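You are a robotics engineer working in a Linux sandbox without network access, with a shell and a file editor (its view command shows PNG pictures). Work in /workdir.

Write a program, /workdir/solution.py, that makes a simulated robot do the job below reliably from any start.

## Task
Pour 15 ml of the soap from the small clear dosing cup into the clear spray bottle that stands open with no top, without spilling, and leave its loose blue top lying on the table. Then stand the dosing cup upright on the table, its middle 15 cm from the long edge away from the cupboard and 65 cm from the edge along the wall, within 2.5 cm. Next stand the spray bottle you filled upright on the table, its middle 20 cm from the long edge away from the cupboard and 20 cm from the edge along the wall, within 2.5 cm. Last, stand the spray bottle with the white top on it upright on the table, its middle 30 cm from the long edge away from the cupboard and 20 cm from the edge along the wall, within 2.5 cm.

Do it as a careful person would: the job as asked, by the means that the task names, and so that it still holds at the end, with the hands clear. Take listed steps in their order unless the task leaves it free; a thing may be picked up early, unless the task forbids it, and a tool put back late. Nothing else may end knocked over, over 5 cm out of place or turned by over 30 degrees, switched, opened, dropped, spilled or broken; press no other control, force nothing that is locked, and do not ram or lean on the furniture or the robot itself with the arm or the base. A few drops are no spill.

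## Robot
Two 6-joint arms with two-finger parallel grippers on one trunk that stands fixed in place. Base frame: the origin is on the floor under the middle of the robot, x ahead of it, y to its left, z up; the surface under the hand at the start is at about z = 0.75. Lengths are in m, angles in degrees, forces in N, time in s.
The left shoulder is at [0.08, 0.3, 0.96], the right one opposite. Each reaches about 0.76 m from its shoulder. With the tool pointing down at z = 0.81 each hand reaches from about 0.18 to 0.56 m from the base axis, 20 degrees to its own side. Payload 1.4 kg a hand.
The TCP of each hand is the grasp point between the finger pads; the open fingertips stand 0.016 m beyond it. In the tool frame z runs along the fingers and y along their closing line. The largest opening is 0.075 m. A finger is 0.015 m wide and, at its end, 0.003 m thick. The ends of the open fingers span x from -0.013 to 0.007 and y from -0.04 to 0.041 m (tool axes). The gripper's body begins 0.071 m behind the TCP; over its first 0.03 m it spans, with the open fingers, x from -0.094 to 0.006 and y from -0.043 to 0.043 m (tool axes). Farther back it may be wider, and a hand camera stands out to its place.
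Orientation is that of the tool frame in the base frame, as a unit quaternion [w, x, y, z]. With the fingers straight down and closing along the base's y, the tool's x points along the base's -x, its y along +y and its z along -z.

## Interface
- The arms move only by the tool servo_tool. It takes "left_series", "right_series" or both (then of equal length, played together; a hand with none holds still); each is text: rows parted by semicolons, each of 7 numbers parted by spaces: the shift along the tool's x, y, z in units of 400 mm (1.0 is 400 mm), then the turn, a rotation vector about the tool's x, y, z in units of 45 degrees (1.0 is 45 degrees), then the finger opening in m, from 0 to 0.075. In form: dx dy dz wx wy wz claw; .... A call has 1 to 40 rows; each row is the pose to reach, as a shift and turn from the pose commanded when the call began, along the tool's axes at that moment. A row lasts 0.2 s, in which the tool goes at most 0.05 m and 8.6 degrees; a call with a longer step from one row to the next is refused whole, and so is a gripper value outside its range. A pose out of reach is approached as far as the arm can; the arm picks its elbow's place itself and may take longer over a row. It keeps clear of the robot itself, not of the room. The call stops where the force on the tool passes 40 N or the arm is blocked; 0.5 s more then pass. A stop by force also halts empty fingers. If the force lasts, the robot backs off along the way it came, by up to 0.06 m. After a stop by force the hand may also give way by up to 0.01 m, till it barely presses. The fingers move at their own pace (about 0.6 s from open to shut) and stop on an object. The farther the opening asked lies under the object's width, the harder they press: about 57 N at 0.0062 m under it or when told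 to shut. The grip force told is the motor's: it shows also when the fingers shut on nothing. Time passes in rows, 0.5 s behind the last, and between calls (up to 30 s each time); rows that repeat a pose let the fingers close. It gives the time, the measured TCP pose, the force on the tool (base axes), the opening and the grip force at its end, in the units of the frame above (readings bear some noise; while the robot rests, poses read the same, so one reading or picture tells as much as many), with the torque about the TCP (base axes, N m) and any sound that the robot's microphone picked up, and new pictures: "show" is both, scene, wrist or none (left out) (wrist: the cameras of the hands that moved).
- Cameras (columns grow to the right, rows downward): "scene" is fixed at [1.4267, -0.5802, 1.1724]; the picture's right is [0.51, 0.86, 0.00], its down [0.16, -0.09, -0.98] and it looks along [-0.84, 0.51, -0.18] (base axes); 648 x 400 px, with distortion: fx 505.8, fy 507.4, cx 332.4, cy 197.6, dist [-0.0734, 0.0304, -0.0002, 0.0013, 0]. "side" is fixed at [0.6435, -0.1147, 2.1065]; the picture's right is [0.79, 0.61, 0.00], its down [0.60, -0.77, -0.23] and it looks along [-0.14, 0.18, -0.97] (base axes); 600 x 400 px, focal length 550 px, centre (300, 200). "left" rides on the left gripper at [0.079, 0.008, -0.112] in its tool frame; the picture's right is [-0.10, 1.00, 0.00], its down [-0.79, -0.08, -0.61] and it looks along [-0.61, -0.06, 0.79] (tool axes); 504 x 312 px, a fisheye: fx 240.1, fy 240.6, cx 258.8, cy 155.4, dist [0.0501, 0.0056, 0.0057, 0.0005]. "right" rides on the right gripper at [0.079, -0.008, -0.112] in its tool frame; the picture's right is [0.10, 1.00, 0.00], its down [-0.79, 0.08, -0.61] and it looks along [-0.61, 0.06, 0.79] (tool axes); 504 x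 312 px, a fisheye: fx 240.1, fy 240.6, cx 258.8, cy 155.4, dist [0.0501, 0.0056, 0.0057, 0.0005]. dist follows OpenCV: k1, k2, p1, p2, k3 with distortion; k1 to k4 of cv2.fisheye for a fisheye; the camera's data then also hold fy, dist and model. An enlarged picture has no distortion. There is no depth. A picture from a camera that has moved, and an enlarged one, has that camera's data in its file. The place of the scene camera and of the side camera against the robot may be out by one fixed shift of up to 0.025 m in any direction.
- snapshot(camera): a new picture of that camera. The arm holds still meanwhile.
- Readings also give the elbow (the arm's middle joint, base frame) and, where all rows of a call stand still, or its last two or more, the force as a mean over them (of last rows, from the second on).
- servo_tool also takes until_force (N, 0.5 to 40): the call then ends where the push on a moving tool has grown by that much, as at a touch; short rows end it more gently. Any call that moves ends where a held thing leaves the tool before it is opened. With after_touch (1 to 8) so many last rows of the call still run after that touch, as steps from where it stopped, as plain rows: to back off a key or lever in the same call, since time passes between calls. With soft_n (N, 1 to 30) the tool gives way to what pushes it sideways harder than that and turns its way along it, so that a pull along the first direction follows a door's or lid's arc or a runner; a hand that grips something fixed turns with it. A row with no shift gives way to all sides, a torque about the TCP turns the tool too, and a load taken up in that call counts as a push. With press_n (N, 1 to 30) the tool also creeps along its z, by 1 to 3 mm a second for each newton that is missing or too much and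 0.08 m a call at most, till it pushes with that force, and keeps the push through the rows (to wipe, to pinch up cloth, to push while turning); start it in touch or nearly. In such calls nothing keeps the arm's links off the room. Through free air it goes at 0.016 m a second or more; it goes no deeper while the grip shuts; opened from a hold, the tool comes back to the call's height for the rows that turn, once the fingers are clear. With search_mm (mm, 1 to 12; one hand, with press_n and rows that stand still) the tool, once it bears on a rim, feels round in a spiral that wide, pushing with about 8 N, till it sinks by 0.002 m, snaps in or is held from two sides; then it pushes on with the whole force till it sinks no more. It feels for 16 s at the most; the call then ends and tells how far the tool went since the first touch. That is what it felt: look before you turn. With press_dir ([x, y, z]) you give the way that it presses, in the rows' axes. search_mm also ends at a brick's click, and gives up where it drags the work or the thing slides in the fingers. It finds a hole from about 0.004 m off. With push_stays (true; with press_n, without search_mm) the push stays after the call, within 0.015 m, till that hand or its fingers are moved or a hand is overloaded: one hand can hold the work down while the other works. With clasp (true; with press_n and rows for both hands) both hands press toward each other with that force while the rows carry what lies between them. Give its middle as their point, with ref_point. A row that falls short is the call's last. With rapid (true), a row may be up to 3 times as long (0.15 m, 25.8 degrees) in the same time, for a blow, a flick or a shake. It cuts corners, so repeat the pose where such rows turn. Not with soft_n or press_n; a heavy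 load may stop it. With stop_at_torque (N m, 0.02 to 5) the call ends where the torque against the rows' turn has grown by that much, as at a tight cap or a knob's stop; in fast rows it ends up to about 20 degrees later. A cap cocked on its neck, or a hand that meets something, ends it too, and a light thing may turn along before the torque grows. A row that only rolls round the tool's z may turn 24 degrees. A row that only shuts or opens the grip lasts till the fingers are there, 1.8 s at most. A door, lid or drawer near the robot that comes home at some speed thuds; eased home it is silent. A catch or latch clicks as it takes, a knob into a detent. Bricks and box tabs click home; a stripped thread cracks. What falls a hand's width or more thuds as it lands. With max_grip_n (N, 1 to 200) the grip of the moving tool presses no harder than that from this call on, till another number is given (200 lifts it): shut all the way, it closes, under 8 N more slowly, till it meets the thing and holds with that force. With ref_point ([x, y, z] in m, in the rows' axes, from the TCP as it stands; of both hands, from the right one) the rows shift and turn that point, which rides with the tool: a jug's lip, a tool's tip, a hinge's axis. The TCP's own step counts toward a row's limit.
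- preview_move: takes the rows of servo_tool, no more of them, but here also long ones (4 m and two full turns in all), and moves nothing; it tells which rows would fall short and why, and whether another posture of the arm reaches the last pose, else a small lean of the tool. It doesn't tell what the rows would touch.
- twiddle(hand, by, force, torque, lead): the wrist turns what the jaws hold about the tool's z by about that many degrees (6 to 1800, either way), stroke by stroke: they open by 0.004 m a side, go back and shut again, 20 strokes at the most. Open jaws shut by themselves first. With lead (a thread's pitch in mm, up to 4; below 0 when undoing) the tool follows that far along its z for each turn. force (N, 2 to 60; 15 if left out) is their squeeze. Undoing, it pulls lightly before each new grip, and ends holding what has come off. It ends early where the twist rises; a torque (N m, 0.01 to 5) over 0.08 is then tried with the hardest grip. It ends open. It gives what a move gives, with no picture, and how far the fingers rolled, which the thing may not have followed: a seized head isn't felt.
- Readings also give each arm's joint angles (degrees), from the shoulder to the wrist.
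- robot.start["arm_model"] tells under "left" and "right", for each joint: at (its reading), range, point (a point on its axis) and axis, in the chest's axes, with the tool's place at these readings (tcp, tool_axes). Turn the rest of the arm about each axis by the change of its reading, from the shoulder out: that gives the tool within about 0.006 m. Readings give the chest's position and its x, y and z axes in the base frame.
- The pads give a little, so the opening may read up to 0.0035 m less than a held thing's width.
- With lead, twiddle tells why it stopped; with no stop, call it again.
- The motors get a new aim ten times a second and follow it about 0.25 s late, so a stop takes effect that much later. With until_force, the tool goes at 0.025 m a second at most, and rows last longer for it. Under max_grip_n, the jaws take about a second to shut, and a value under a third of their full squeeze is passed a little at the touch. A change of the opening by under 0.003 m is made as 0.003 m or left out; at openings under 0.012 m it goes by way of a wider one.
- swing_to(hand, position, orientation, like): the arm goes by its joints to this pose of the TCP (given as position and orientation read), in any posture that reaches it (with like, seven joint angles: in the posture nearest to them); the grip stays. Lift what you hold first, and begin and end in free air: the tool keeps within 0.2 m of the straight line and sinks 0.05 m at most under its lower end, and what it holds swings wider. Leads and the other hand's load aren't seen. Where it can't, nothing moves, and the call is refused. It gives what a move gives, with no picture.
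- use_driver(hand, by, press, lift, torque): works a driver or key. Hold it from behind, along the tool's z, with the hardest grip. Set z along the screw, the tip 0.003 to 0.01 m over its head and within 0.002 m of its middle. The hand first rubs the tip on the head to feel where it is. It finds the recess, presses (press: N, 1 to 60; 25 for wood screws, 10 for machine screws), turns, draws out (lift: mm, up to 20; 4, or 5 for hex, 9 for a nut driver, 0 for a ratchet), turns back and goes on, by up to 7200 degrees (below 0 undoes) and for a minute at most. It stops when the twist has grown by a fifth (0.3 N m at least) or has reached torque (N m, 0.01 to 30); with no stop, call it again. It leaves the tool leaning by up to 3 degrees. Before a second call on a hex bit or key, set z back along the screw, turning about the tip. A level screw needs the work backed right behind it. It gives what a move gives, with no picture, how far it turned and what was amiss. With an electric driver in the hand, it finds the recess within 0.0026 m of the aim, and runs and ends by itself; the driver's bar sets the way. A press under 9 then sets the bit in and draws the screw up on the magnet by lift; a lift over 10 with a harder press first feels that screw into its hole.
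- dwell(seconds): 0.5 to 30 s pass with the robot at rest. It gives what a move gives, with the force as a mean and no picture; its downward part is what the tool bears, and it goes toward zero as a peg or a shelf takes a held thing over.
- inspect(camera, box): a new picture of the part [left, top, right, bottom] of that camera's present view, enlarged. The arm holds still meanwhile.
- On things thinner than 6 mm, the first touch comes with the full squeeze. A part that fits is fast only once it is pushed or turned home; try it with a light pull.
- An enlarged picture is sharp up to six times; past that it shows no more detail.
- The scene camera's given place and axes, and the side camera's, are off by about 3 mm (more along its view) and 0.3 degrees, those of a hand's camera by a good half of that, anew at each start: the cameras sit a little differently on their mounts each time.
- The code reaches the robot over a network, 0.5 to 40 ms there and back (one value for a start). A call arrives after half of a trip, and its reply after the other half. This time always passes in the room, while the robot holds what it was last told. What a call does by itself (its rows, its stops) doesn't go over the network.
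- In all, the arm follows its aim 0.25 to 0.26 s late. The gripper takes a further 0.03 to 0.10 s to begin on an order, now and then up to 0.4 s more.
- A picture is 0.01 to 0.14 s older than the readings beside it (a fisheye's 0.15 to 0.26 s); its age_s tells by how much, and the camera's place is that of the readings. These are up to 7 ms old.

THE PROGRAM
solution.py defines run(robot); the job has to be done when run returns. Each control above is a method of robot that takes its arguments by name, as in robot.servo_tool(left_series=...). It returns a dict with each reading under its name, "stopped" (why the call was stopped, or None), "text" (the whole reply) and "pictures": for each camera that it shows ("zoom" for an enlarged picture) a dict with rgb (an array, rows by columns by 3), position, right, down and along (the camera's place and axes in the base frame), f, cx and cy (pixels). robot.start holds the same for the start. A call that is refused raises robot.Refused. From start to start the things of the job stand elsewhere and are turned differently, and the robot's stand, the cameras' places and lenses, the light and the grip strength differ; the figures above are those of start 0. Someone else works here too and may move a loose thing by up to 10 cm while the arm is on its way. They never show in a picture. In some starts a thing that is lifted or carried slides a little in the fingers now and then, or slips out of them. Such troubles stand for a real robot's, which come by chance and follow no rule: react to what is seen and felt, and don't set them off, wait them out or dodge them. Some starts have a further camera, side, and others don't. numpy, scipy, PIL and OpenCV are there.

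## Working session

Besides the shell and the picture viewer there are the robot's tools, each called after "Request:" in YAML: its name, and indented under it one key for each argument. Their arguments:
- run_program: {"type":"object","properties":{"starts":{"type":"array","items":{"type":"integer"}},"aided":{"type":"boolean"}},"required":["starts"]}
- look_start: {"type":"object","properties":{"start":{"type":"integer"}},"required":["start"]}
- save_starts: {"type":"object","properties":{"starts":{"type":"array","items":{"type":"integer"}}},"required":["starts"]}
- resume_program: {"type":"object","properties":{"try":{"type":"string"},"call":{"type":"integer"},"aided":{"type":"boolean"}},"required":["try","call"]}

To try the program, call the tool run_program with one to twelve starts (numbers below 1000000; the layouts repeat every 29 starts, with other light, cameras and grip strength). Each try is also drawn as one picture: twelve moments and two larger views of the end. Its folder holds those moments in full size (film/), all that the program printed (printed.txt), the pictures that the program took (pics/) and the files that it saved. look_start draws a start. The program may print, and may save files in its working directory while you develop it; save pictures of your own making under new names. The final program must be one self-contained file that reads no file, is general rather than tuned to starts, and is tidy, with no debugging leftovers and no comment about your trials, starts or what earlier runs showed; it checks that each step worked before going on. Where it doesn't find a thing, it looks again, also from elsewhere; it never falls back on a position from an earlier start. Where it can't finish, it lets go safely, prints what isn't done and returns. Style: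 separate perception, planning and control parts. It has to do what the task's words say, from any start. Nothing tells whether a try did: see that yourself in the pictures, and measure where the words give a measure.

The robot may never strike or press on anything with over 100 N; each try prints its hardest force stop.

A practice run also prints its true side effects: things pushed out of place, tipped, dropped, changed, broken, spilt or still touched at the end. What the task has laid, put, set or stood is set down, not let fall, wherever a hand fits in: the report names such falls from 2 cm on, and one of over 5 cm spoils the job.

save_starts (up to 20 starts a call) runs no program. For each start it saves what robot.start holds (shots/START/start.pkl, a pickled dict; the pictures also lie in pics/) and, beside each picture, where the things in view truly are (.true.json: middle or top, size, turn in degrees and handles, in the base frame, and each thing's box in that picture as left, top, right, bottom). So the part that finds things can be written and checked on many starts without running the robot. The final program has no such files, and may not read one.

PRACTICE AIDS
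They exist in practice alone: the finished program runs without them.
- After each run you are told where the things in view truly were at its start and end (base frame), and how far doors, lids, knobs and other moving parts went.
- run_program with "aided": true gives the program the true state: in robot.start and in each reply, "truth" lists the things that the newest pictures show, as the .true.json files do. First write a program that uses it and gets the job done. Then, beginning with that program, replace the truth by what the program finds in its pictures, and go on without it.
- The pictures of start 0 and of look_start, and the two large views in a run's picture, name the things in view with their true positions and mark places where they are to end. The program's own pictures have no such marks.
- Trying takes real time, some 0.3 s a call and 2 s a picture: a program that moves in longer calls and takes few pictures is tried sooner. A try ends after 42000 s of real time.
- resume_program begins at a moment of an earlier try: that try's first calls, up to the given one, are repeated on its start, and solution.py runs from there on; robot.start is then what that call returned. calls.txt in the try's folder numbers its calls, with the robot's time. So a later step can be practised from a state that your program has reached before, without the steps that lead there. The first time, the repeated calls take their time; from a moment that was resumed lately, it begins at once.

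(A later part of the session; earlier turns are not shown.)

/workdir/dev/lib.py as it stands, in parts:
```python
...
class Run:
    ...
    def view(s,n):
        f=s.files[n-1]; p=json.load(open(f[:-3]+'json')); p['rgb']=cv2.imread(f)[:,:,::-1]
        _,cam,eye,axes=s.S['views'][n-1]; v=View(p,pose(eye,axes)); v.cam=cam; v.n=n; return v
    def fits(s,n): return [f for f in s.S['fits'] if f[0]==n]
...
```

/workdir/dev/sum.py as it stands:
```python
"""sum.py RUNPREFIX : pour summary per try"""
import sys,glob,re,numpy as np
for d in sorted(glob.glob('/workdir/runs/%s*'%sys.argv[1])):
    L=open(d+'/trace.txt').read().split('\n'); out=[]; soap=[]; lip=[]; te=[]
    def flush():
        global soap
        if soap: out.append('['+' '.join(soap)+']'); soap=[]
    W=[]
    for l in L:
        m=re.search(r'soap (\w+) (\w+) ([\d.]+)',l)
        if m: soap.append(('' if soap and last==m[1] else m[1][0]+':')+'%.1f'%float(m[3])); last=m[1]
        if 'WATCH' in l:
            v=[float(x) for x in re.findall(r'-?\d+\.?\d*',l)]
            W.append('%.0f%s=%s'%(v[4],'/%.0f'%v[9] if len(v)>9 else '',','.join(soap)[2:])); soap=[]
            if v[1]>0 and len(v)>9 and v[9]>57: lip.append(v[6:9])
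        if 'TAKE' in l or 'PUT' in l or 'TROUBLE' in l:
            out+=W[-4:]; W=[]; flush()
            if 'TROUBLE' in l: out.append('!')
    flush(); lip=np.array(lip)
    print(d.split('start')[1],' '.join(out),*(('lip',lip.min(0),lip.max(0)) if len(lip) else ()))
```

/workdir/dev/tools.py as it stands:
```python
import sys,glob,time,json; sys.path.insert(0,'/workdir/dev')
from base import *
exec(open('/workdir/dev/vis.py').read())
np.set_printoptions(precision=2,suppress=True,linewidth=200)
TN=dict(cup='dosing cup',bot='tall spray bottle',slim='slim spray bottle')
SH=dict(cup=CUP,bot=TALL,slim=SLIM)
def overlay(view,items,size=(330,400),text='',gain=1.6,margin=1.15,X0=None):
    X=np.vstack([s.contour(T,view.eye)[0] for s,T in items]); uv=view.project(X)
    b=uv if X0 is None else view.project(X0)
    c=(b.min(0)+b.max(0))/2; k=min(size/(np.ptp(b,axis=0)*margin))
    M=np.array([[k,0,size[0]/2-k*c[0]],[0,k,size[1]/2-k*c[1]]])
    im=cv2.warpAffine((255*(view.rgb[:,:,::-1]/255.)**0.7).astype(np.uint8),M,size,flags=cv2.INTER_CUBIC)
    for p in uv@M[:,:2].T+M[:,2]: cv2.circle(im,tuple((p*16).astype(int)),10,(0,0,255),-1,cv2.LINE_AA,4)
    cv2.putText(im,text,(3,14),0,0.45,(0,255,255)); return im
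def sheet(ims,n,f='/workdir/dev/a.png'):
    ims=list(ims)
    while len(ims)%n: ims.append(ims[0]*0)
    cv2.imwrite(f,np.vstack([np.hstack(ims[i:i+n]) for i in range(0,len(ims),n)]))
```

Request:
run_program:
  starts: [294,296,297,298,300,301,302,303,306,307,308,309]
  aided: true

```text
start 294: the program ran to its end; ended at 215 s after 255 calls; force stops 0; side effects: none; picture: runs/022_start294/film.png
truly, at the start (base frame, m): dosing cup middle [0.576, -0.175, 0.774], turned 179.0 degrees; tall spray bottle middle [0.453, 0.04, 0.803], turned 60.0 degrees; table top top [0.8, -0.125, 0.75], turned 0.0 degrees; slim spray bottle middle [0.6, 0.17, 0.795], turned 0.0 degrees; white spray button middle [0.6, 0.17, 0.859], slid to -0.0 (shut 0.0, open 0.005); spray hood middle [0.6, 0.17, 0.856], turned 0.0 degrees; spray top middle [0.6, 0.17, 0.803], turned 0.0 degrees; jar lid middle [0.69, -0.3, 0.779], turned 0.0 degrees; travel jar middle [0.69, -0.3, 0.766], turned 0.0 degrees; bottle cap middle [0.7, -0.43, 0.831], turned -85.0 degrees; medium travel bottle middle [0.7, -0.43, 0.793], turned -85.0 degrees; spray top middle [0.75, 0.182, 0.762], turned 0.0 degrees; blue spray button middle [0.75, 0.119, 0.762], slid to -0.0 (shut 0.0, open 0.005); bottle cap middle [0.79, -0.435, 0.831], turned -95.0 degrees; medium travel bottle middle [0.79, -0.435, 0.793], turned -95.0 degrees; sponge middle [0.82, -0.3, 0.766]
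truly, at the end (base frame, m): dosing cup middle [0.491, -0.149, 0.774], turned -167.0 degrees; tall spray bottle middle [0.539, 0.301, 0.803], turned 92.0 degrees; table top top [0.8, -0.125, 0.75], turned 0.0 degrees; slim spray bottle middle [0.634, 0.3, 0.795], turned 32.0 degrees; white spray button middle [0.634, 0.3, 0.859], slid to -0.0 (shut 0.0, open 0.005); spray hood middle [0.634, 0.3, 0.856], turned 32.0 degrees; spray top middle [0.634, 0.3, 0.803], turned 32.0 degrees; jar lid middle [0.69, -0.3, 0.779], turned 0.0 degrees; travel jar middle [0.69, -0.3, 0.766], turned 0.0 degrees
truly, parts that move: white spray button slides from 0 (shut) to 5 (open) mm: -0 at the start, -0 to -0 on the way, -0 at the end; blue spray button slides from 0 (shut) to 5 (open) mm: -0 at the start, -0 to -0 on the way, -0 at the end; pump swivel turns from 0 (shut) to 360 (open) degrees: 0 at the start, 0 to 0 on the way, 0 at the end; soap pump slides from 0 (shut) to 11 (open) mm: -0 at the start, -0 to -0 on the way, -0 at the end
Done.
pictures 191 real 1651 cpu 67 [' 121.0 SLIPPED']

start 296: the program ran to its end; ended at 214 s after 235 calls; force stops 0; side effects: none; picture: runs/022_start296/film.png
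truly, at the start (base frame, m): dosing cup middle [0.685, -0.054, 0.774], turned -163.0 degrees; tall spray bottle middle [0.551, 0.025, 0.803], turned 46.0 degrees; table top top [0.75, -0.125, 0.75], turned 0.0 degrees; slim spray bottle middle [0.55, 0.17, 0.795], turned 0.0 degrees; white spray button middle [0.55, 0.17, 0.859], slid to -0.0 (shut 0.0, open 0.005); spray hood middle [0.55, 0.17, 0.856], turned 0.0 degrees; spray top middle [0.55, 0.17, 0.803], turned 0.0 degrees; jar lid middle [0.64, -0.3, 0.779], turned 0.0 degrees; travel jar middle [0.64, -0.3, 0.766], turned 0.0 degrees; bottle cap middle [0.65, -0.43, 0.831], turned -85.0 degrees; medium travel bottle middle [0.65, -0.43, 0.793], turned -85.0 degrees; spray top middle [0.7, 0.182, 0.762], turned 0.0 degrees; bottle cap middle [0.74, -0.435, 0.831], turned -95.0 degrees; blue spray button middle [0.7, 0.119, 0.762], slid to -0.0 (shut 0.0, open 0.005); medium travel bottle middle [0.74, -0.435, 0.793], turned -95.0 degrees; sponge middle [0.77, -0.3, 0.766]
truly, at the end (base frame, m): dosing cup middle [0.438, -0.151, 0.774], turned 161.0 degrees; tall spray bottle middle [0.487, 0.301, 0.803], turned 52.0 degrees; table top top [0.75, -0.125, 0.75], turned 0.0 degrees; slim spray bottle middle [0.585, 0.299, 0.795], turned 39.0 degrees; white spray button middle [0.585, 0.299, 0.859], slid to -0.0 (shut 0.0, open 0.005); spray hood middle [0.585, 0.299, 0.856], turned 39.0 degrees; spray top middle [0.585, 0.299, 0.803], turned 39.0 degrees; jar lid middle [0.64, -0.3, 0.779], turned 0.0 degrees; travel jar middle [0.64, -0.3, 0.766], turned 0.0 degrees; bottle cap middle [0.65, -0.43, 0.831], turned -85.0 degrees; medium travel bottle middle [0.65, -0.43, 0.793], turned -85.0 degrees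; spray top middle [0.7, 0.182, 0.762], turned 0.0 degrees; blue spray button middle [0.7, 0.119, 0.762], slid to -0.0 (shut 0.0, open 0.005)
truly, parts that move: white spray button slides from 0 (shut) to 5 (open) mm: -0 at the start, -0 to -0 on the way, -0 at the end; blue spray button slides from 0 (shut) to 5 (open) mm: -0 at the start, -0 to -0 on the way, -0 at the end; pump swivel turns from 0 (shut) to 360 (open) degrees: 0 at the start, 0 to 0 on the way, 0 at the end; soap pump slides from 0 (shut) to 11 (open) mm: -0 at the start, -0 to -0 on the way, -0 at the end
Done.
pictures 171 real 1724 cpu 64 []

start 297: the program ran to its end; ended at 256 s after 295 calls; force stops 0; side effects: none; picture: runs/022_start297/film.png
truly, at the start (base frame, m): dosing cup middle [0.64, -0.181, 0.774], turned -25.0 degrees; tall spray bottle middle [0.432, 0.128, 0.803], turned 8.0 degrees; table top top [0.75, -0.175, 0.75], turned 0.0 degrees; slim spray bottle middle [0.55, 0.12, 0.795], turned 0.0 degrees; white spray button middle [0.55, 0.12, 0.859], slid to -0.0 (shut 0.0, open 0.005); spray hood middle [0.55, 0.12, 0.856], turned 0.0 degrees; spray top middle [0.55, 0.12, 0.803], turned 0.0 degrees; jar lid middle [0.64, -0.35, 0.779], turned 0.0 degrees; travel jar middle [0.64, -0.35, 0.766], turned 0.0 degrees; bottle cap middle [0.65, -0.48, 0.831], turned -85.0 degrees; medium travel bottle middle [0.65, -0.48, 0.793], turned -85.0 degrees; spray top middle [0.7, 0.132, 0.762], turned 0.0 degrees; bottle cap middle [0.74, -0.485, 0.831], turned -95.0 degrees; sponge middle [0.77, -0.35, 0.766]; medium travel bottle middle [0.74, -0.485, 0.793], turned -95.0 degrees; blue spray button middle [0.7, 0.069, 0.762], slid to -0.0 (shut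 0.0, open 0.005)
truly, at the end (base frame, m): dosing cup middle [0.441, -0.2, 0.774], turned 6.0 degrees; tall spray bottle middle [0.49, 0.247, 0.803], turned 33.0 degrees; table top top [0.75, -0.175, 0.75], turned 0.0 degrees; slim spray bottle middle [0.59, 0.249, 0.795], turned -8.0 degrees; white spray button middle [0.59, 0.249, 0.859], slid to -0.0 (shut 0.0, open 0.005); spray hood middle [0.59, 0.249, 0.856], turned -8.0 degrees; spray top middle [0.59, 0.249, 0.803], turned -8.0 degrees; jar lid middle [0.64, -0.35, 0.779], turned 0.0 degrees; travel jar middle [0.64, -0.35, 0.766], turned 0.0 degrees; bottle cap middle [0.65, -0.48, 0.831], turned -85.0 degrees; medium travel bottle middle [0.65, -0.48, 0.793], turned -85.0 degrees; spray top middle [0.7, 0.132, 0.762], turned 0.0 degrees
truly, parts that move: white spray button slides from 0 (shut) to 5 (open) mm: -0 at the start, -0 to -0 on the way, -0 at the end; blue spray button slides from 0 (shut) to 5 (open) mm: -0 at the start, -0 to -0 on the way, -0 at the end; pump swivel turns from 0 (shut) to 360 (open) degrees: 0 at the start, 0 to 0 on the way, 0 at the end; soap pump slides from 0 (shut) to 11 (open) mm: -0 at the start, -0 to -0 on the way, -0 at the end
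Done.
pictures 221 real 1702 cpu 82 []

start 298: the program ran to its end; ended at 218 s after 234 calls; force stops 0; side effects: none; picture: runs/022_start298/film.png
truly, at the start (base frame, m): dosing cup middle [0.637, 0.004, 0.774], turned 71.0 degrees; tall spray bottle middle [0.426, 0.039, 0.803], turned 163.0 degrees; table top top [0.8, -0.125, 0.75], turned 0.0 degrees; slim spray bottle middle [0.6, 0.17, 0.795], turned 0.0 degrees; white spray button middle [0.6, 0.17, 0.859], slid to -0.0 (shut 0.0, open 0.005); spray hood middle [0.6, 0.17, 0.856], turned 0.0 degrees; spray top middle [0.6, 0.17, 0.803], turned 0.0 degrees; jar lid middle [0.69, -0.3, 0.779], turned 0.0 degrees; travel jar middle [0.69, -0.3, 0.766], turned 0.0 degrees; bottle cap middle [0.7, -0.43, 0.831], turned -85.0 degrees; medium travel bottle middle [0.7, -0.43, 0.793], turned -85.0 degrees; spray top middle [0.75, 0.182, 0.762], turned 0.0 degrees; blue spray button middle [0.75, 0.119, 0.762], slid to -0.0 (shut 0.0, open 0.005); bottle cap middle [0.79, -0.435, 0.831], turned -95.0 degrees; medium travel bottle middle [0.79, -0.435, 0.793], turned -95.0 degrees; sponge middle [0.82, -0.3, 0.766]
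truly, at the end (base frame, m): dosing cup middle [0.486, -0.151, 0.774], turned 60.0 degrees; tall spray bottle middle [0.538, 0.302, 0.803], turned -164.0 degrees; table top top [0.8, -0.125, 0.75], turned 0.0 degrees; slim spray bottle middle [0.638, 0.299, 0.795], turned -9.0 degrees; white spray button middle [0.638, 0.299, 0.859], slid to -0.0 (shut 0.0, open 0.005); spray hood middle [0.638, 0.299, 0.856], turned -9.0 degrees; spray top middle [0.638, 0.299, 0.803], turned -9.0 degrees; jar lid middle [0.69, -0.3, 0.779], turned 0.0 degrees; travel jar middle [0.69, -0.3, 0.766], turned 0.0 degrees; bottle cap middle [0.7, -0.43, 0.831], turned -85.0 degrees
truly, parts that move: white spray button slides from 0 (shut) to 5 (open) mm: -0 at the start, -0 to -0 on the way, -0 at the end; blue spray button slides from 0 (shut) to 5 (open) mm: -0 at the start, -0 to -0 on the way, -0 at the end; soap pump slides from 0 (shut) to 11 (open) mm: -0 at the start, -0 to -0 on the way, -0 at the end; pump swivel turns from 0 (shut) to 360 (open) degrees: 0 at the start, 0 to 0 on the way, 0 at the end
Done.
pictures 169 real 1717 cpu 67 ['  67.1 SLIPPED']

start 300: the program ran to its end; ended at 209 s after 253 calls; force stops 0; side effects: none; picture: runs/022_start300/film.png
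truly, at the start (base frame, m): dosing cup middle [0.594, -0.061, 0.774], turned 76.0 degrees; tall spray bottle middle [0.551, 0.007, 0.803], turned 0.0 degrees; table top top [0.75, -0.175, 0.75], turned 0.0 degrees; slim spray bottle middle [0.55, 0.12, 0.795], turned 0.0 degrees; white spray button middle [0.55, 0.12, 0.859], slid to -0.0 (shut 0.0, open 0.005); spray hood middle [0.55, 0.12, 0.856], turned 0.0 degrees; spray top middle [0.55, 0.12, 0.803], turned 0.0 degrees; jar lid middle [0.64, -0.35, 0.779], turned 0.0 degrees; travel jar middle [0.64, -0.35, 0.766], turned 0.0 degrees; bottle cap middle [0.65, -0.48, 0.831], turned -85.0 degrees; medium travel bottle middle [0.65, -0.48, 0.793], turned -85.0 degrees; spray top middle [0.7, 0.132, 0.762], turned 0.0 degrees; bottle cap middle [0.74, -0.485, 0.831], turned -95.0 degrees; sponge middle [0.77, -0.35, 0.766]; blue spray button middle [0.7, 0.069, 0.762], slid to -0.0 (shut 0.0, open 0.005); medium travel bottle middle [0.74, -0.485, 0.793], turned -95.0 degrees
truly, at the end (base frame, m): dosing cup middle [0.439, -0.197, 0.774], turned 54.0 degrees; tall spray bottle middle [0.489, 0.249, 0.803], turned 7.0 degrees; table top top [0.75, -0.175, 0.75], turned 0.0 degrees; slim spray bottle middle [0.582, 0.249, 0.795], turned 39.0 degrees; white spray button middle [0.582, 0.249, 0.859], slid to -0.0 (shut 0.0, open 0.005); spray hood middle [0.582, 0.249, 0.856], turned 39.0 degrees; spray top middle [0.582, 0.249, 0.803], turned 39.0 degrees; jar lid middle [0.64, -0.35, 0.779], turned 0.0 degrees; travel jar middle [0.64, -0.35, 0.766], turned 0.0 degrees; bottle cap middle [0.65, -0.48, 0.831], turned -85.0 degrees; medium travel bottle middle [0.65, -0.48, 0.793], turned -85.0 degrees
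truly, parts that move: white spray button slides from 0 (shut) to 5 (open) mm: -0 at the start, -0 to -0 on the way, -0 at the end; blue spray button slides from 0 (shut) to 5 (open) mm: -0 at the start, -0 to -0 on the way, -0 at the end; pump swivel turns from 0 (shut) to 360 (open) degrees: 0 at the start, 0 to 0 on the way, 0 at the end; soap pump slides from 0 (shut) to 11 (open) mm: -0 at the start, -0 to -0 on the way, -0 at the end
Done.
pictures 192 real 1604 cpu 67 []

start 301: the program ran to its end; ended at 211 s after 259 calls; force stops 0; side effects: none; picture: runs/022_start301/film.png
truly, at the start (base frame, m): dosing cup middle [0.605, -0.063, 0.774], turned -10.0 degrees; tall spray bottle middle [0.449, 0.071, 0.803], turned -1.0 degrees; table top top [0.75, -0.125, 0.75], turned 0.0 degrees; slim spray bottle middle [0.55, 0.17, 0.795], turned 0.0 degrees; white spray button middle [0.55, 0.17, 0.859], slid to -0.0 (shut 0.0, open 0.005); spray hood middle [0.55, 0.17, 0.856], turned 0.0 degrees; spray top middle [0.55, 0.17, 0.803], turned 0.0 degrees; jar lid middle [0.64, -0.3, 0.779], turned 0.0 degrees; travel jar middle [0.64, -0.3, 0.766], turned 0.0 degrees; bottle cap middle [0.65, -0.43, 0.831], turned -85.0 degrees; medium travel bottle middle [0.65, -0.43, 0.793], turned -85.0 degrees; spray top middle [0.7, 0.182, 0.762], turned 0.0 degrees; bottle cap middle [0.74, -0.435, 0.831], turned -95.0 degrees; blue spray button middle [0.7, 0.119, 0.762], slid to -0.0 (shut 0.0, open 0.005); medium travel bottle middle [0.74, -0.435, 0.793], turned -95.0 degrees; sponge middle [0.77, -0.3, 0.766]
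truly, at the end (base frame, m): dosing cup middle [0.438, -0.147, 0.774], turned 14.0 degrees; tall spray bottle middle [0.484, 0.301, 0.803], turned 31.0 degrees; table top top [0.75, -0.125, 0.75], turned 0.0 degrees; slim spray bottle middle [0.584, 0.3, 0.795], turned -8.0 degrees; white spray button middle [0.584, 0.3, 0.859], slid to -0.0 (shut 0.0, open 0.005); spray hood middle [0.584, 0.3, 0.856], turned -8.0 degrees; spray top middle [0.584, 0.3, 0.803], turned -8.0 degrees; jar lid middle [0.64, -0.3, 0.779], turned 0.0 degrees; travel jar middle [0.64, -0.3, 0.766], turned 0.0 degrees; bottle cap middle [0.65, -0.43, 0.831], turned -85.0 degrees; medium travel bottle middle [0.65, -0.43, 0.793], turned -85.0 degrees
truly, parts that move: white spray button slides from 0 (shut) to 5 (open) mm: -0 at the start, -0 to -0 on the way, -0 at the end; blue spray button slides from 0 (shut) to 5 (open) mm: -0 at the start, -0 to -0 on the way, -0 at the end; pump swivel turns from 0 (shut) to 360 (open) degrees: 0 at the start, 0 to 0 on the way, 0 at the end; soap pump slides from 0 (shut) to 11 (open) mm: -0 at the start, -0 to -0 on the way, -0 at the end
Done.
pictures 196 real 1690 cpu 66 []

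start 302: the program ran to its end; ended at 338 s after 465 calls; force stops 0; side effects: big sprayer tipped; picture: runs/022_start302/film.png
truly, at the start (base frame, m): dosing cup middle [0.619, -0.033, 0.774], turned 177.0 degrees; tall spray bottle middle [0.483, -0.034, 0.803], turned -42.0 degrees; table top top [0.75, -0.175, 0.75], turned 0.0 degrees; slim spray bottle middle [0.55, 0.12, 0.795], turned 0.0 degrees; white spray button middle [0.55, 0.12, 0.859], slid to -0.0 (shut 0.0, open 0.005); spray hood middle [0.55, 0.12, 0.856], turned 0.0 degrees; spray top middle [0.55, 0.12, 0.803], turned 0.0 degrees; jar lid middle [0.64, -0.35, 0.779], turned 0.0 degrees; travel jar middle [0.64, -0.35, 0.766], turned 0.0 degrees; bottle cap middle [0.65, -0.48, 0.831], turned -85.0 degrees; medium travel bottle middle [0.65, -0.48, 0.793], turned -85.0 degrees; spray top middle [0.7, 0.132, 0.762], turned 0.0 degrees; bottle cap middle [0.74, -0.485, 0.831], turned -95.0 degrees; sponge middle [0.77, -0.35, 0.766]; medium travel bottle middle [0.74, -0.485, 0.793], turned -95.0 degrees; blue spray button middle [0.7, 0.069, 0.762], slid to -0.0 (shut 0.0, open 0.005)
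truly, at the end (base frame, m): dosing cup middle [0.485, -0.117, 0.774], turned 161.0 degrees; tall spray bottle middle [0.516, 0.016, 0.77], turned -33.0 degrees; table top top [0.75, -0.175, 0.75], turned 0.0 degrees; slim spray bottle middle [0.55, 0.12, 0.795], turned 0.0 degrees; white spray button middle [0.55, 0.12, 0.859], slid to -0.0 (shut 0.0, open 0.005); spray hood middle [0.55, 0.12, 0.856], turned 0.0 degrees; spray top middle [0.55, 0.12, 0.803], turned 0.0 degrees; jar lid middle [0.64, -0.35, 0.779], turned 0.0 degrees; travel jar middle [0.64, -0.35, 0.766], turned 0.0 degrees; bottle cap middle [0.65, -0.48, 0.831], turned -85.0 degrees; medium travel bottle middle [0.65, -0.48, 0.793], turned -85.0 degrees
truly, parts that move: white spray button slides from 0 (shut) to 5 (open) mm: -0 at the start, -0 to -0 on the way, -0 at the end; blue spray button slides from 0 (shut) to 5 (open) mm: -0 at the start, -0 to -0 on the way, -0 at the end; pump swivel turns from 0 (shut) to 360 (open) degrees: 0 at the start, 0 to 0 on the way, 0 at the end
Starting over: the open spray bottle is not where it was.
Starting over: the open spray bottle is not found standing.
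Starting over: the open spray bottle is not found standing.
Starting over: the open spray bottle is not found standing.
Starting over: the open spray bottle is not found standing.
Starting over: the left arm was stopped: stopped in row 9 (left hand): the arm was blocked; the commanded pose is now the measured one.
Not done: pouring 15 ml into the open spray bottle; standing the dosing cup at its place; standing the open spray bottle at its place; standing the spray bottle with the white top at its place
pictures 379 real 1128 cpu 181 []

start 303: the program ran to its end; ended at 229 s after 256 calls; force stops 0; side effects: none; picture: runs/022_start303/film.png
truly, at the start (base frame, m): dosing cup middle [0.705, -0.179, 0.774], turned -110.0 degrees; tall spray bottle middle [0.501, -0.102, 0.803], turned 56.0 degrees; table top top [0.8, -0.175, 0.75], turned 0.0 degrees; slim spray bottle middle [0.6, 0.12, 0.795], turned 0.0 degrees; white spray button middle [0.6, 0.12, 0.859], slid to -0.0 (shut 0.0, open 0.005); spray hood middle [0.6, 0.12, 0.856], turned 0.0 degrees; spray top middle [0.6, 0.12, 0.803], turned 0.0 degrees; jar lid middle [0.69, -0.35, 0.779], turned 0.0 degrees; travel jar middle [0.69, -0.35, 0.766], turned 0.0 degrees; bottle cap middle [0.7, -0.48, 0.831], turned -85.0 degrees; medium travel bottle middle [0.7, -0.48, 0.793], turned -85.0 degrees; spray top middle [0.75, 0.132, 0.762], turned 0.0 degrees; blue spray button middle [0.75, 0.069, 0.762], slid to -0.0 (shut 0.0, open 0.005); bottle cap middle [0.79, -0.485, 0.831], turned -95.0 degrees; sponge middle [0.82, -0.35, 0.766]; medium travel bottle middle [0.79, -0.485, 0.793], turned -95.0 degrees
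truly, at the end (base frame, m): dosing cup middle [0.488, -0.196, 0.774], turned -88.0 degrees; tall spray bottle middle [0.532, 0.253, 0.803], turned 89.0 degrees; table top top [0.8, -0.175, 0.75], turned 0.0 degrees; slim spray bottle middle [0.636, 0.252, 0.795], turned -8.0 degrees; white spray button middle [0.636, 0.252, 0.859], slid to -0.0 (shut 0.0, open 0.005); spray hood middle [0.636, 0.252, 0.856], turned -8.0 degrees; spray top middle [0.636, 0.252, 0.803], turned -8.0 degrees; jar lid middle [0.69, -0.35, 0.779], turned 0.0 degrees; travel jar middle [0.69, -0.35, 0.766], turned 0.0 degrees
truly, parts that move: white spray button slides from 0 (shut) to 5 (open) mm: -0 at the start, -0 to -0 on the way, -0 at the end; blue spray button slides from 0 (shut) to 5 (open) mm: -0 at the start, -0 to -0 on the way, -0 at the end; pump swivel turns from 0 (shut) to 360 (open) degrees: 0 at the start, 0 to 0 on the way, 0 at the end; soap pump slides from 0 (shut) to 11 (open) mm: -0 at the start, -0 to -0 on the way, -0 at the end
Done.
pictures 188 real 1763 cpu 65 []

start 306: the program ran to its end; ended at 263 s after 300 calls; force stops 0; side effects: none; picture: runs/022_start306/film.png
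truly, at the start (base frame, m): dosing cup middle [0.661, -0.155, 0.774], turned 55.0 degrees; tall spray bottle middle [0.448, -0.041, 0.803], turned 139.0 degrees; table top top [0.8, -0.175, 0.75], turned 0.0 degrees; slim spray bottle middle [0.6, 0.12, 0.795], turned 0.0 degrees; white spray button middle [0.6, 0.12, 0.859], slid to -0.0 (shut 0.0, open 0.005); spray hood middle [0.6, 0.12, 0.856], turned 0.0 degrees; spray top middle [0.6, 0.12, 0.803], turned 0.0 degrees; jar lid middle [0.69, -0.35, 0.779], turned 0.0 degrees; travel jar middle [0.69, -0.35, 0.766], turned 0.0 degrees; bottle cap middle [0.7, -0.48, 0.831], turned -85.0 degrees; medium travel bottle middle [0.7, -0.48, 0.793], turned -85.0 degrees; spray top middle [0.75, 0.132, 0.762], turned 0.0 degrees; bottle cap middle [0.79, -0.485, 0.831], turned -95.0 degrees; blue spray button middle [0.75, 0.069, 0.762], slid to -0.0 (shut 0.0, open 0.005); sponge middle [0.82, -0.35, 0.766]; medium travel bottle middle [0.79, -0.485, 0.793], turned -95.0 degrees
truly, at the end (base frame, m): dosing cup middle [0.488, -0.196, 0.774], turned 65.0 degrees; tall spray bottle middle [0.537, 0.249, 0.803], turned 172.0 degrees; table top top [0.8, -0.175, 0.75], turned 0.0 degrees; slim spray bottle middle [0.639, 0.247, 0.795], turned -9.0 degrees; white spray button middle [0.639, 0.247, 0.859], slid to -0.0 (shut 0.0, open 0.005); spray hood middle [0.639, 0.247, 0.856], turned -9.0 degrees; spray top middle [0.639, 0.247, 0.803], turned -9.0 degrees; jar lid middle [0.69, -0.35, 0.779], turned 0.0 degrees; travel jar middle [0.69, -0.35, 0.766], turned 0.0 degrees
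truly, parts that move: white spray button slides from 0 (shut) to 5 (open) mm: -0 at the start, -0 to -0 on the way, -0 at the end; blue spray button slides from 0 (shut) to 5 (open) mm: -0 at the start, -0 to -0 on the way, -0 at the end; pump swivel turns from 0 (shut) to 360 (open) degrees: 0 at the start, 0 to 0 on the way, 0 at the end; soap pump slides from 0 (shut) to 11 (open) mm: -0 at the start, -0 to -0 on the way, -0 at the end
Starting over: the open spray bottle is not where it was.
Done.
pictures 220 real 1869 cpu 86 []

start 307: the program ran to its end; ended at 222 s after 260 calls; force stops 0; side effects: none; picture: runs/022_start307/film.png
truly, at the start (base frame, m): dosing cup middle [0.645, -0.124, 0.774], turned 93.0 degrees; tall spray bottle middle [0.593, -0.005, 0.803], turned 4.0 degrees; table top top [0.75, -0.175, 0.75], turned 0.0 degrees; slim spray bottle middle [0.55, 0.12, 0.795], turned 0.0 degrees; white spray button middle [0.55, 0.12, 0.859], slid to -0.0 (shut 0.0, open 0.005); spray hood middle [0.55, 0.12, 0.856], turned 0.0 degrees; spray top middle [0.55, 0.12, 0.803], turned 0.0 degrees; jar lid middle [0.64, -0.35, 0.779], turned 0.0 degrees; travel jar middle [0.64, -0.35, 0.766], turned 0.0 degrees; bottle cap middle [0.65, -0.48, 0.831], turned -85.0 degrees; medium travel bottle middle [0.65, -0.48, 0.793], turned -85.0 degrees; spray top middle [0.7, 0.132, 0.762], turned 0.0 degrees; bottle cap middle [0.74, -0.485, 0.831], turned -95.0 degrees; sponge middle [0.77, -0.35, 0.766]; medium travel bottle middle [0.74, -0.485, 0.793], turned -95.0 degrees; blue spray button middle [0.7, 0.069, 0.762], slid to -0.0 (shut 0.0, open 0.005)
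truly, at the end (base frame, m): dosing cup middle [0.438, -0.196, 0.774], turned 56.0 degrees; tall spray bottle middle [0.486, 0.25, 0.803], turned -3.0 degrees; table top top [0.75, -0.175, 0.75], turned 0.0 degrees; slim spray bottle middle [0.585, 0.252, 0.795], turned 43.0 degrees; white spray button middle [0.585, 0.252, 0.859], slid to -0.0 (shut 0.0, open 0.005); spray hood middle [0.585, 0.252, 0.856], turned 43.0 degrees; spray top middle [0.585, 0.252, 0.803], turned 43.0 degrees; jar lid middle [0.64, -0.35, 0.779], turned 0.0 degrees; travel jar middle [0.64, -0.35, 0.766], turned 0.0 degrees; bottle cap middle [0.65, -0.48, 0.831], turned -85.0 degrees; medium travel bottle middle [0.65, -0.48, 0.793], turned -85.0 degrees; spray top middle [0.7, 0.132, 0.762], turned 0.0 degrees
truly, parts that move: white spray button slides from 0 (shut) to 5 (open) mm: -0 at the start, -0 to -0 on the way, -0 at the end; blue spray button slides from 0 (shut) to 5 (open) mm: -0 at the start, -0 to -0 on the way, -0 at the end; pump swivel turns from 0 (shut) to 360 (open) degrees: 0 at the start, 0 to 0 on the way, 0 at the end; soap pump slides from 0 (shut) to 11 (open) mm: -0 at the start, -0 to -0 on the way, -0 at the end
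Done.
pictures 190 real 1724 cpu 67 [' 168.3 SLIPPED', ' 171.1 SLIPPED', ' 206.3 SLIPPED']

start 308: the program ran to its end; ended at 215 s after 252 calls; force stops 0; side effects: none; picture: runs/022_start308/film.png
truly, at the start (base frame, m): dosing cup middle [0.548, -0.244, 0.774], turned 78.0 degrees; tall spray bottle middle [0.491, 0.106, 0.803], turned -173.0 degrees; table top top [0.75, -0.175, 0.75], turned 0.0 degrees; slim spray bottle middle [0.55, 0.12, 0.795], turned 0.0 degrees; white spray button middle [0.55, 0.12, 0.859], slid to -0.0 (shut 0.0, open 0.005); spray hood middle [0.55, 0.12, 0.856], turned 0.0 degrees; spray top middle [0.55, 0.12, 0.803], turned 0.0 degrees; jar lid middle [0.64, -0.35, 0.779], turned 0.0 degrees; travel jar middle [0.64, -0.35, 0.766], turned 0.0 degrees; bottle cap middle [0.65, -0.48, 0.831], turned -85.0 degrees; medium travel bottle middle [0.65, -0.48, 0.793], turned -85.0 degrees; spray top middle [0.7, 0.132, 0.762], turned 0.0 degrees; bottle cap middle [0.74, -0.485, 0.831], turned -95.0 degrees; sponge middle [0.77, -0.35, 0.766]; medium travel bottle middle [0.74, -0.485, 0.793], turned -95.0 degrees; blue spray button middle [0.7, 0.069, 0.762], slid to -0.0 (shut 0.0, open 0.005)
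truly, at the end (base frame, m): dosing cup middle [0.436, -0.198, 0.774], turned 47.0 degrees; tall spray bottle middle [0.487, 0.25, 0.803], turned -174.0 degrees; table top top [0.75, -0.175, 0.75], turned 0.0 degrees; slim spray bottle middle [0.585, 0.25, 0.795], turned -1.0 degrees; white spray button middle [0.585, 0.25, 0.859], slid to -0.0 (shut 0.0, open 0.005); spray hood middle [0.585, 0.25, 0.856], turned -1.0 degrees; spray top middle [0.585, 0.25, 0.803], turned -1.0 degrees; jar lid middle [0.64, -0.35, 0.779], turned 0.0 degrees; travel jar middle [0.64, -0.35, 0.766], turned 0.0 degrees; bottle cap middle [0.65, -0.48, 0.831], turned -85.0 degrees
truly, parts that move: white spray button slides from 0 (shut) to 5 (open) mm: -0 at the start, -0 to -0 on the way, -0 at the end; blue spray button slides from 0 (shut) to 5 (open) mm: -0 at the start, -0 to -0 on the way, -0 at the end; pump swivel turns from 0 (shut) to 360 (open) degrees: 0 at the start, 0 to 0 on the way, 0 at the end; soap pump slides from 0 (shut) to 11 (open) mm: -0 at the start, -0 to -0 on the way, -0 at the end
Done.
pictures 190 real 1626 cpu 72 [' 123.5 SLIPPED']

start 309: the program ran to its end; ended at 210 s after 251 calls; force stops 0; side effects: something was spilt; picture: runs/022_start309/film.png
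truly, at the start (base frame, m): dosing cup middle [0.539, -0.107, 0.774], turned -19.0 degrees; tall spray bottle middle [0.447, -0.042, 0.803], turned -23.0 degrees; table top top [0.8, -0.175, 0.75], turned 0.0 degrees; slim spray bottle middle [0.6, 0.12, 0.795], turned 0.0 degrees; white spray button middle [0.6, 0.12, 0.859], slid to -0.0 (shut 0.0, open 0.005); spray hood middle [0.6, 0.12, 0.856], turned 0.0 degrees; spray top middle [0.6, 0.12, 0.803], turned 0.0 degrees; jar lid middle [0.69, -0.35, 0.779], turned 0.0 degrees; travel jar middle [0.69, -0.35, 0.766], turned 0.0 degrees; bottle cap middle [0.7, -0.48, 0.831], turned -85.0 degrees; medium travel bottle middle [0.7, -0.48, 0.793], turned -85.0 degrees; spray top middle [0.75, 0.132, 0.762], turned 0.0 degrees; bottle cap middle [0.79, -0.485, 0.831], turned -95.0 degrees; blue spray button middle [0.75, 0.069, 0.762], slid to -0.0 (shut 0.0, open 0.005); sponge middle [0.82, -0.35, 0.766]; medium travel bottle middle [0.79, -0.485, 0.793], turned -95.0 degrees
truly, at the end (base frame, m): dosing cup middle [0.492, -0.202, 0.774], turned -70.0 degrees; tall spray bottle middle [0.534, 0.253, 0.803], turned 7.0 degrees; table top top [0.8, -0.175, 0.75], turned 0.0 degrees; slim spray bottle middle [0.635, 0.249, 0.795], turned 40.0 degrees; white spray button middle [0.635, 0.249, 0.859], slid to -0.0 (shut 0.0, open 0.005); spray hood middle [0.635, 0.249, 0.856], turned 40.0 degrees; spray top middle [0.635, 0.249, 0.803], turned 40.0 degrees; jar lid middle [0.69, -0.35, 0.779], turned 0.0 degrees; travel jar middle [0.69, -0.35, 0.766], turned 0.0 degrees
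truly, parts that move: white spray button slides from 0 (shut) to 5 (open) mm: -0 at the start, -0 to -0 on the way, -0 at the end; blue spray button slides from 0 (shut) to 5 (open) mm: -0 at the start, -0 to -0 on the way, -0 at the end; pump swivel turns from 0 (shut) to 360 (open) degrees: 0 at the start, 0 to 0 on the way, 0 at the end; soap pump slides from 0 (shut) to 11 (open) mm: -0 at the start, -0 to -0 on the way, -0 at the end
Done.
pictures 189 real 1912 cpu 68 [' 153.0 SLIPPED']
```

```bash
cd /workdir; python3 dev/sum.py 022; grep -n "TROUBLE\|SLIPPED\|TAKE\|PUT" runs/022_start302/trace.txt | tr '\n' ';'; echo; n=$(grep -n TROUBLE runs/022_start302/trace.txt | head -1 | cut -d: -f1); sed -n "$((n-42)),$((n+6))p" runs/022_start302/trace.txt | cut -c1-170
```

```text
294 [c:21.6 19.3 b:0.0 0.0] 69/69=6.1,5.3 73/74=9.4,7.8 77/79=14.4,13.6 79/80=15.8,15.0 [c:2.7 2.3 b:16.9 15.9] lip [4.3 1.  6.7] [ 6.3  1.9 16.2]
296 [c:21.4 b:0.0] 68/66=3.1 72/71=7.4 76/75=11.9 78/76=13.6 [c:6.0 b:14.8 14.9] lip [ 5.5 -1.8  8.3] [ 6.6  1.3 13.1]
297 [c:20.9 20.4 b:0.0 0.0 0.0] 64/64=0.3,2.0 68/69=5.8,5.3 73/74=9.8,8.8 77/78=14.6,14.5 [c:5.3 5.6 b:15.8 15.1 15.1] lip [ 4.8 -3.6 11.4] [ 6.4  0.7 14.8]
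298 [c:21.5 b:0.0 0.0 0.0] 70/67=3.2 72/70=6.2 77/75=9.0 78/76=10.6 [c:6.8 6.7 b:14.5 13.2 14.6] lip [ 2.1 -1.4  8.3] [ 6.4  0.1 14. ]
300 [c:21.1 21.2 b:0.0 0.0 0.0] 68/69=6.1,5.5 72/73=9.1,8.4 77/78=9.3,8.3 78/79=9.5,8.4 [c:3.4 3.5 b:7.7 8.1] lip [ 3.8 -2.4  6.3] [ 6.   1.4 10.5]
301 [c:21.1 20.9 b:0.0 0.0 0.0] 68/67=3.9,1.9 72/72=7.3,4.8 77/77=10.2,7.0 78/78=10.2,7.0 [c:5.3 5.4 b:9.5 8.4] lip [ 5.3 -0.   7.4] [ 5.8  2.1 12.5]
302 [c:21.4 21.2 b:0.0 0.0] 39/39=0.0 49/49=0.0 ! ! ! ! ! !
303 [c:20.9 20.1 b:0.0 0.0] 68/67=4.3,5.2 72/71=7.6,8.3 77/76=13.3,13.5 79/78=15.5,15.3 [c:5.2 4.8 b:15.9] lip [4.9 0.1 8.6] [ 6.9  1.8 12.3]
306 [c:21.1 20.8 b:0.0] 64/63=0.0 68/68=2.9 73/73=7.6 77/77=10.4 ! [c:5.2 5.3 b:15.8] lip [ 4.1 -2.1 10.6] [ 6.5 -0.1 15.2]
307 [c:21.1 21.5 b:0.0] 68/68=3.5,5.5 72/72=9.0,9.6 77/77=14.2,14.4 78/79=14.8,15.2 [c:4.5 b:15.9 15.9] lip [ 5.3 -2.8  4.6] [ 7.   1.7 15.2]
308 [c:21.1 20.9 b:0.0 0.0] 68/68=2.5,2.4 72/72=7.4,6.8 77/77=12.8 78/78=13.9 [c:5.6 b:14.6 0.0 15.7] lip [ 4.2 -1.8 10. ] [ 6.2  1.9 14.5]
309 [c:21.4 21.6 b:0.0 0.0 0.0] 68/68=5.0,3.6 72/72=11.4,7.0 76/77=9.8,9.3 78/78=11.4,10.6 [c:2.4 3.3 b:11.1] lip [ 4.1 -4.  10.2] [ 6.6  2.6 12.8]
30:  10.9 TAKE cup;96:  69.8 TROUBLE the open spray bottle is not where it was;102:  79.9 PUT;174: 148.9 TROUBLE the open spray bottle is not found standing;230: 200.7 TROUBLE the open spray bottle is not found standing;286: 248.8 TROUBLE the open spray bottle is not found standing;342: 295.6 TROUBLE the open spray bottle is not found standing;389: 332.0 TROUBLE the left arm was stopped: stopped in row 9 (left hand): the arm was blocked; the commanded pose is now the measured one;
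  55.8    #46 scene cup  0.93 vis 0.62 [-9.8  2.9 -5.4] [-0.5 -0.3  0. ] tilt 1.0
  55.8   learn True [-0.1  0.9  0.1] shift [-17.   5.   1.] twist [0.3 1.3 3.6] vs truth [-14.1  10.1   1.2] tilt 1.0/1 hold [ 2.  -2.  31.7] 39.3
  55.8    #47 left  cup  0.83 vis 0.67 [ 6.8 -7.1 -3.9] [-1.   0.7  0. ] tilt 2.1
  55.8   learn True [-0.  -0.1 -0. ] shift [-17.   5.   1.] twist [0.3 1.3 3.6] vs truth [-14.1  10.    1.1] tilt 1.4/1 hold [ 2.  -2.  31.7] 38.9
  55.8    #48 side  bot  0.95 vis 1.00 [-1.5 -0.6  9.5] [-0.  -0.1  0. ] tilt 0.1
  55.8    #49 scene slim 0.85 vis 1.00 [ 1.4 -0.3  0.8] [-0.1  0.   0. ] tilt 0.1
  55.8 update bot [466.3 -23.4] vs truth [-16.7  10.6   0. ] tilt 0.0/0 slim [534.3 130.7] vs truth [-15.7  10.7   0. ] tilt 0.0/0 clutter 102
  55.8    #52 left  bot  0.85 vis 1.00 [-2.9  2.7  1.6] [-0.3 -0.4  0. ] tilt 0.5
  55.8   learn True [ 1.  -0.4 -0.5] shift [-24.  10.   9.] twist [-1.4 -1.4  2.8]
  55.8    #53 side  bot  0.95 vis 1.00 [-2.4 -0.7  9.4] [-0.  -0.1  0. ] tilt 0.1
  55.8    #54 left  bot  0.87 vis 1.00 [-1.9  2.1  1.3] [0.2 0.  0. ] tilt 0.2
  55.8  plan pour 0.05
  55.8  plan carry the dosing cup 0.06
  61.4   move right 16 to [482. -59. 917.] miss [-0.2 -0.9 -2. ] q [ 18.  30.  92.  23.  49. -46.] F [ 5.  1. -1.] w 44.4
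  61.4    #55 HELD  cup  0.81 vis 0.73 [-0.2  0.5 -0.1] [-0.3 -0.1  0. ] tilt 0.1
  65.1   move right 15 to [483. -64. 903.] miss [-0.7 -0.8 -2. ] q [ 32.  33.  83.  36.  89. -56.] F [-1. -1. -0.] w 44.4
  65.1    #56 HELD  cup  0.82 vis 0.78 [-1.5 -2.   0.8] [-0.3  0.1 -0.2] tilt 39.4
  65.1    #57 left  cup  0.85 vis 0.56 [  8.3 -12.   -0.3] [ 0.2  0.3 -0.2] tilt 39.3
  65.1   learn True [ 1.7 -3.1  1.9] shift [-16.   4.   3.] twist [0.8 1.9 3.1] vs truth [-13.6   6.3  -0.2] tilt 40.4/39 hold [ 2.1 -2.  31.7] 39.1
  65.1    #58 right bot  0.84 vis 0.74 [  1.6 -14.1   3.9] [ 0.1 -0.   0. ] tilt 0.2
  65.1   learn True [-3.8  7.1  0.8] shift [-20.   9.   3.] twist [1.3 1.4 5. ] vs truth [-18.   12.4   1.2] tilt 39.4/39 hold [ 3.5 -2.  31.9] 38.9
  65.1    #59 left  bot  0.87 vis 1.00 [-1.2  1.5  0.3] [0.5 0.3 0. ] tilt 0.6
  65.1       soap bot left 0.00 ml
  65.1  WATCH lip [-11.6   1.6  46.5] tilt 39.4 ml 0.00 true [-13.7   1.   45.1] 39
  67.5   move right 3 to [483. -62. 893.] miss [-1.1 -0.4 -1.9] q [ 35.  37.  81.  38.  98. -59.] F [-7. -7. -1.] w 44.4
  67.5    #60 HELD  cup  0.91 vis 0.76 [-0.9 -1.5  0.8] [-0.2  0.1 -0.2] tilt 49.1
  67.5    #61 left  cup  0.82 vis 0.52 [ 6.  -8.6 -2.5] [-0.1 -0.1  0.1] tilt 49.5
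  67.5   learn True [-0.2 -0.3 -0.1] shift [-21.   9.   3.] twist [1.3 1.4 4.9] vs truth [-17.9  11.8   1.2] tilt 49.4/49 hold [ 3.5 -2.  32. ] 38.9
  67.5    #62 right bot  0.98 vis 0.50 [-0.9 -5.2  7.8] [ 0.6 -0.3  0. ] tilt 0.6
  67.5   learn True [ 0.2  0.9 -0.9] shift [-20.  10.   3.] twist [1.2 1.5 4.9] vs truth [-19.2  12.2   1.2] tilt 49.4/49 hold [ 4.5 -2.  31.7] 38.9
  67.5    #63 left  bot  0.87 vis 1.00 [-1.6  2.1  0.5] [0.1 0.1 0. ] tilt 0.1
  67.5       soap bot left 0.00 ml
  67.5  WATCH lip [-14.3   1.6  28.5] tilt 49.4 ml 0.00 true [-16.6  -0.1  27.1] 49
  69.8   move right 5 to [477. -42. 881.] miss [ 0.4  0.2 -0.4] q [ 39.  40.  79.  38. 104. -57.] F [-4. -4.  0.] w 44.4
  69.8    #64 HELD  cup  0.88 vis 0.76 [-1.1 -1.6  1. ] [-0.2  0.1 -0.2] tilt 53.9
  69.8    #65 side  cup  0.77 vis 0.38 [ 10.4  -0.8 -30.4] [ 0.7 -0.1  0.4] tilt 53.5
  69.8   learn True [ 0.5 -0.8  0.1] shift [-19.   9.   3.] twist [1.1 1.4 4.8] vs truth [-18.4  10.8   0.8] tilt 54.2/53 hold [ 4.5 -2.  32. ] 38.8
  69.8    #66 left  cup  0.80 vis 0.44 [ 14.3 -16.1  -5.9] [1.4 0.  0.6] tilt 52.9
  69.8   learn True [ 0.5  0.4 -0.4] shift [-19.   8.   3.] twist [1.1 1.  4.5] vs truth [-17.8  11.1   0.3] tilt 53.9/53 hold [ 4.6 -2.  32.1] 38.9
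  69.8    #67 right bot  0.72 vis 0.42 [ 6.7  1.2 14.6] [1.3 4.7 0. ] tilt 4.9
  69.8   learn False [0. 0. 0.] shift [-19.   8.   3.] twist [1.1 1.  4.5] vs truth [-17.8  11.1   0.3] tilt 53.9/53 hold [ 4.6 -2.  32.1] 38.9
  69.8    #68 left  bot  0.20 vis 0.94 [  6.2 -20.9  -1.8] [ 1.5 -1.   0. ] tilt 1.8
  69.8 TROUBLE the open spray bottle is not where it was
  73.4   move right 9 to [479. -43. 883.] miss [-1.7 -0.3 -3.2] q [ 34.  36.  83.  34.  89. -55.] F [ 2.  1. -0.] w 44.4
  79.9   move right 17 to [476. -38. 918.] miss [ 0.1 -0.4 -1.3] q [ 21.  30.  91.  22.  50. -45.] F [-6. -1.  0.] w 44.4
  79.9 SURVEY
  79.9 LET_GO
  79.9  plan stand the dosing cup 0.08
  79.9 PUT
```

```bash
cd /workdir/dev && cat > t.py <<'E'
from lib import *
r=Run('022*t302')
ims=[]
for n in (61,63,66,68,64,67):
    v=r.view(n); a=(255*(v.rgb[:,:,::-1]/255.)**0.6).astype(np.uint8); k=min(520/a.shape[1],420/a.shape[0]); a=cv2.resize(a,None,fx=k,fy=k)[::-1,::-1]; b=np.zeros((420,520,3),np.uint8); b[:a.shape[0],:a.shape[1]]=a; cv2.putText(b,'#%d %s'%(n,v.cam),(3,14),0,.5,(0,255,255)); ims.append(b)
sheet(ims,3)
for n in (63,64,66,68,70): 
    if r.fits(n): t=r.fits(n)[0][11]['tall spray bottle']; print(n,t['centre'],t['tilt'])
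E
python3 t.py
```

```text
63 [0.483, -0.034, 0.803] 0
64 [0.486, -0.029, 0.804] 6
66 [0.496, -0.014, 0.805] 25
68 [0.517, 0.018, 0.771] 88
70 [0.516, 0.016, 0.77] 90
```

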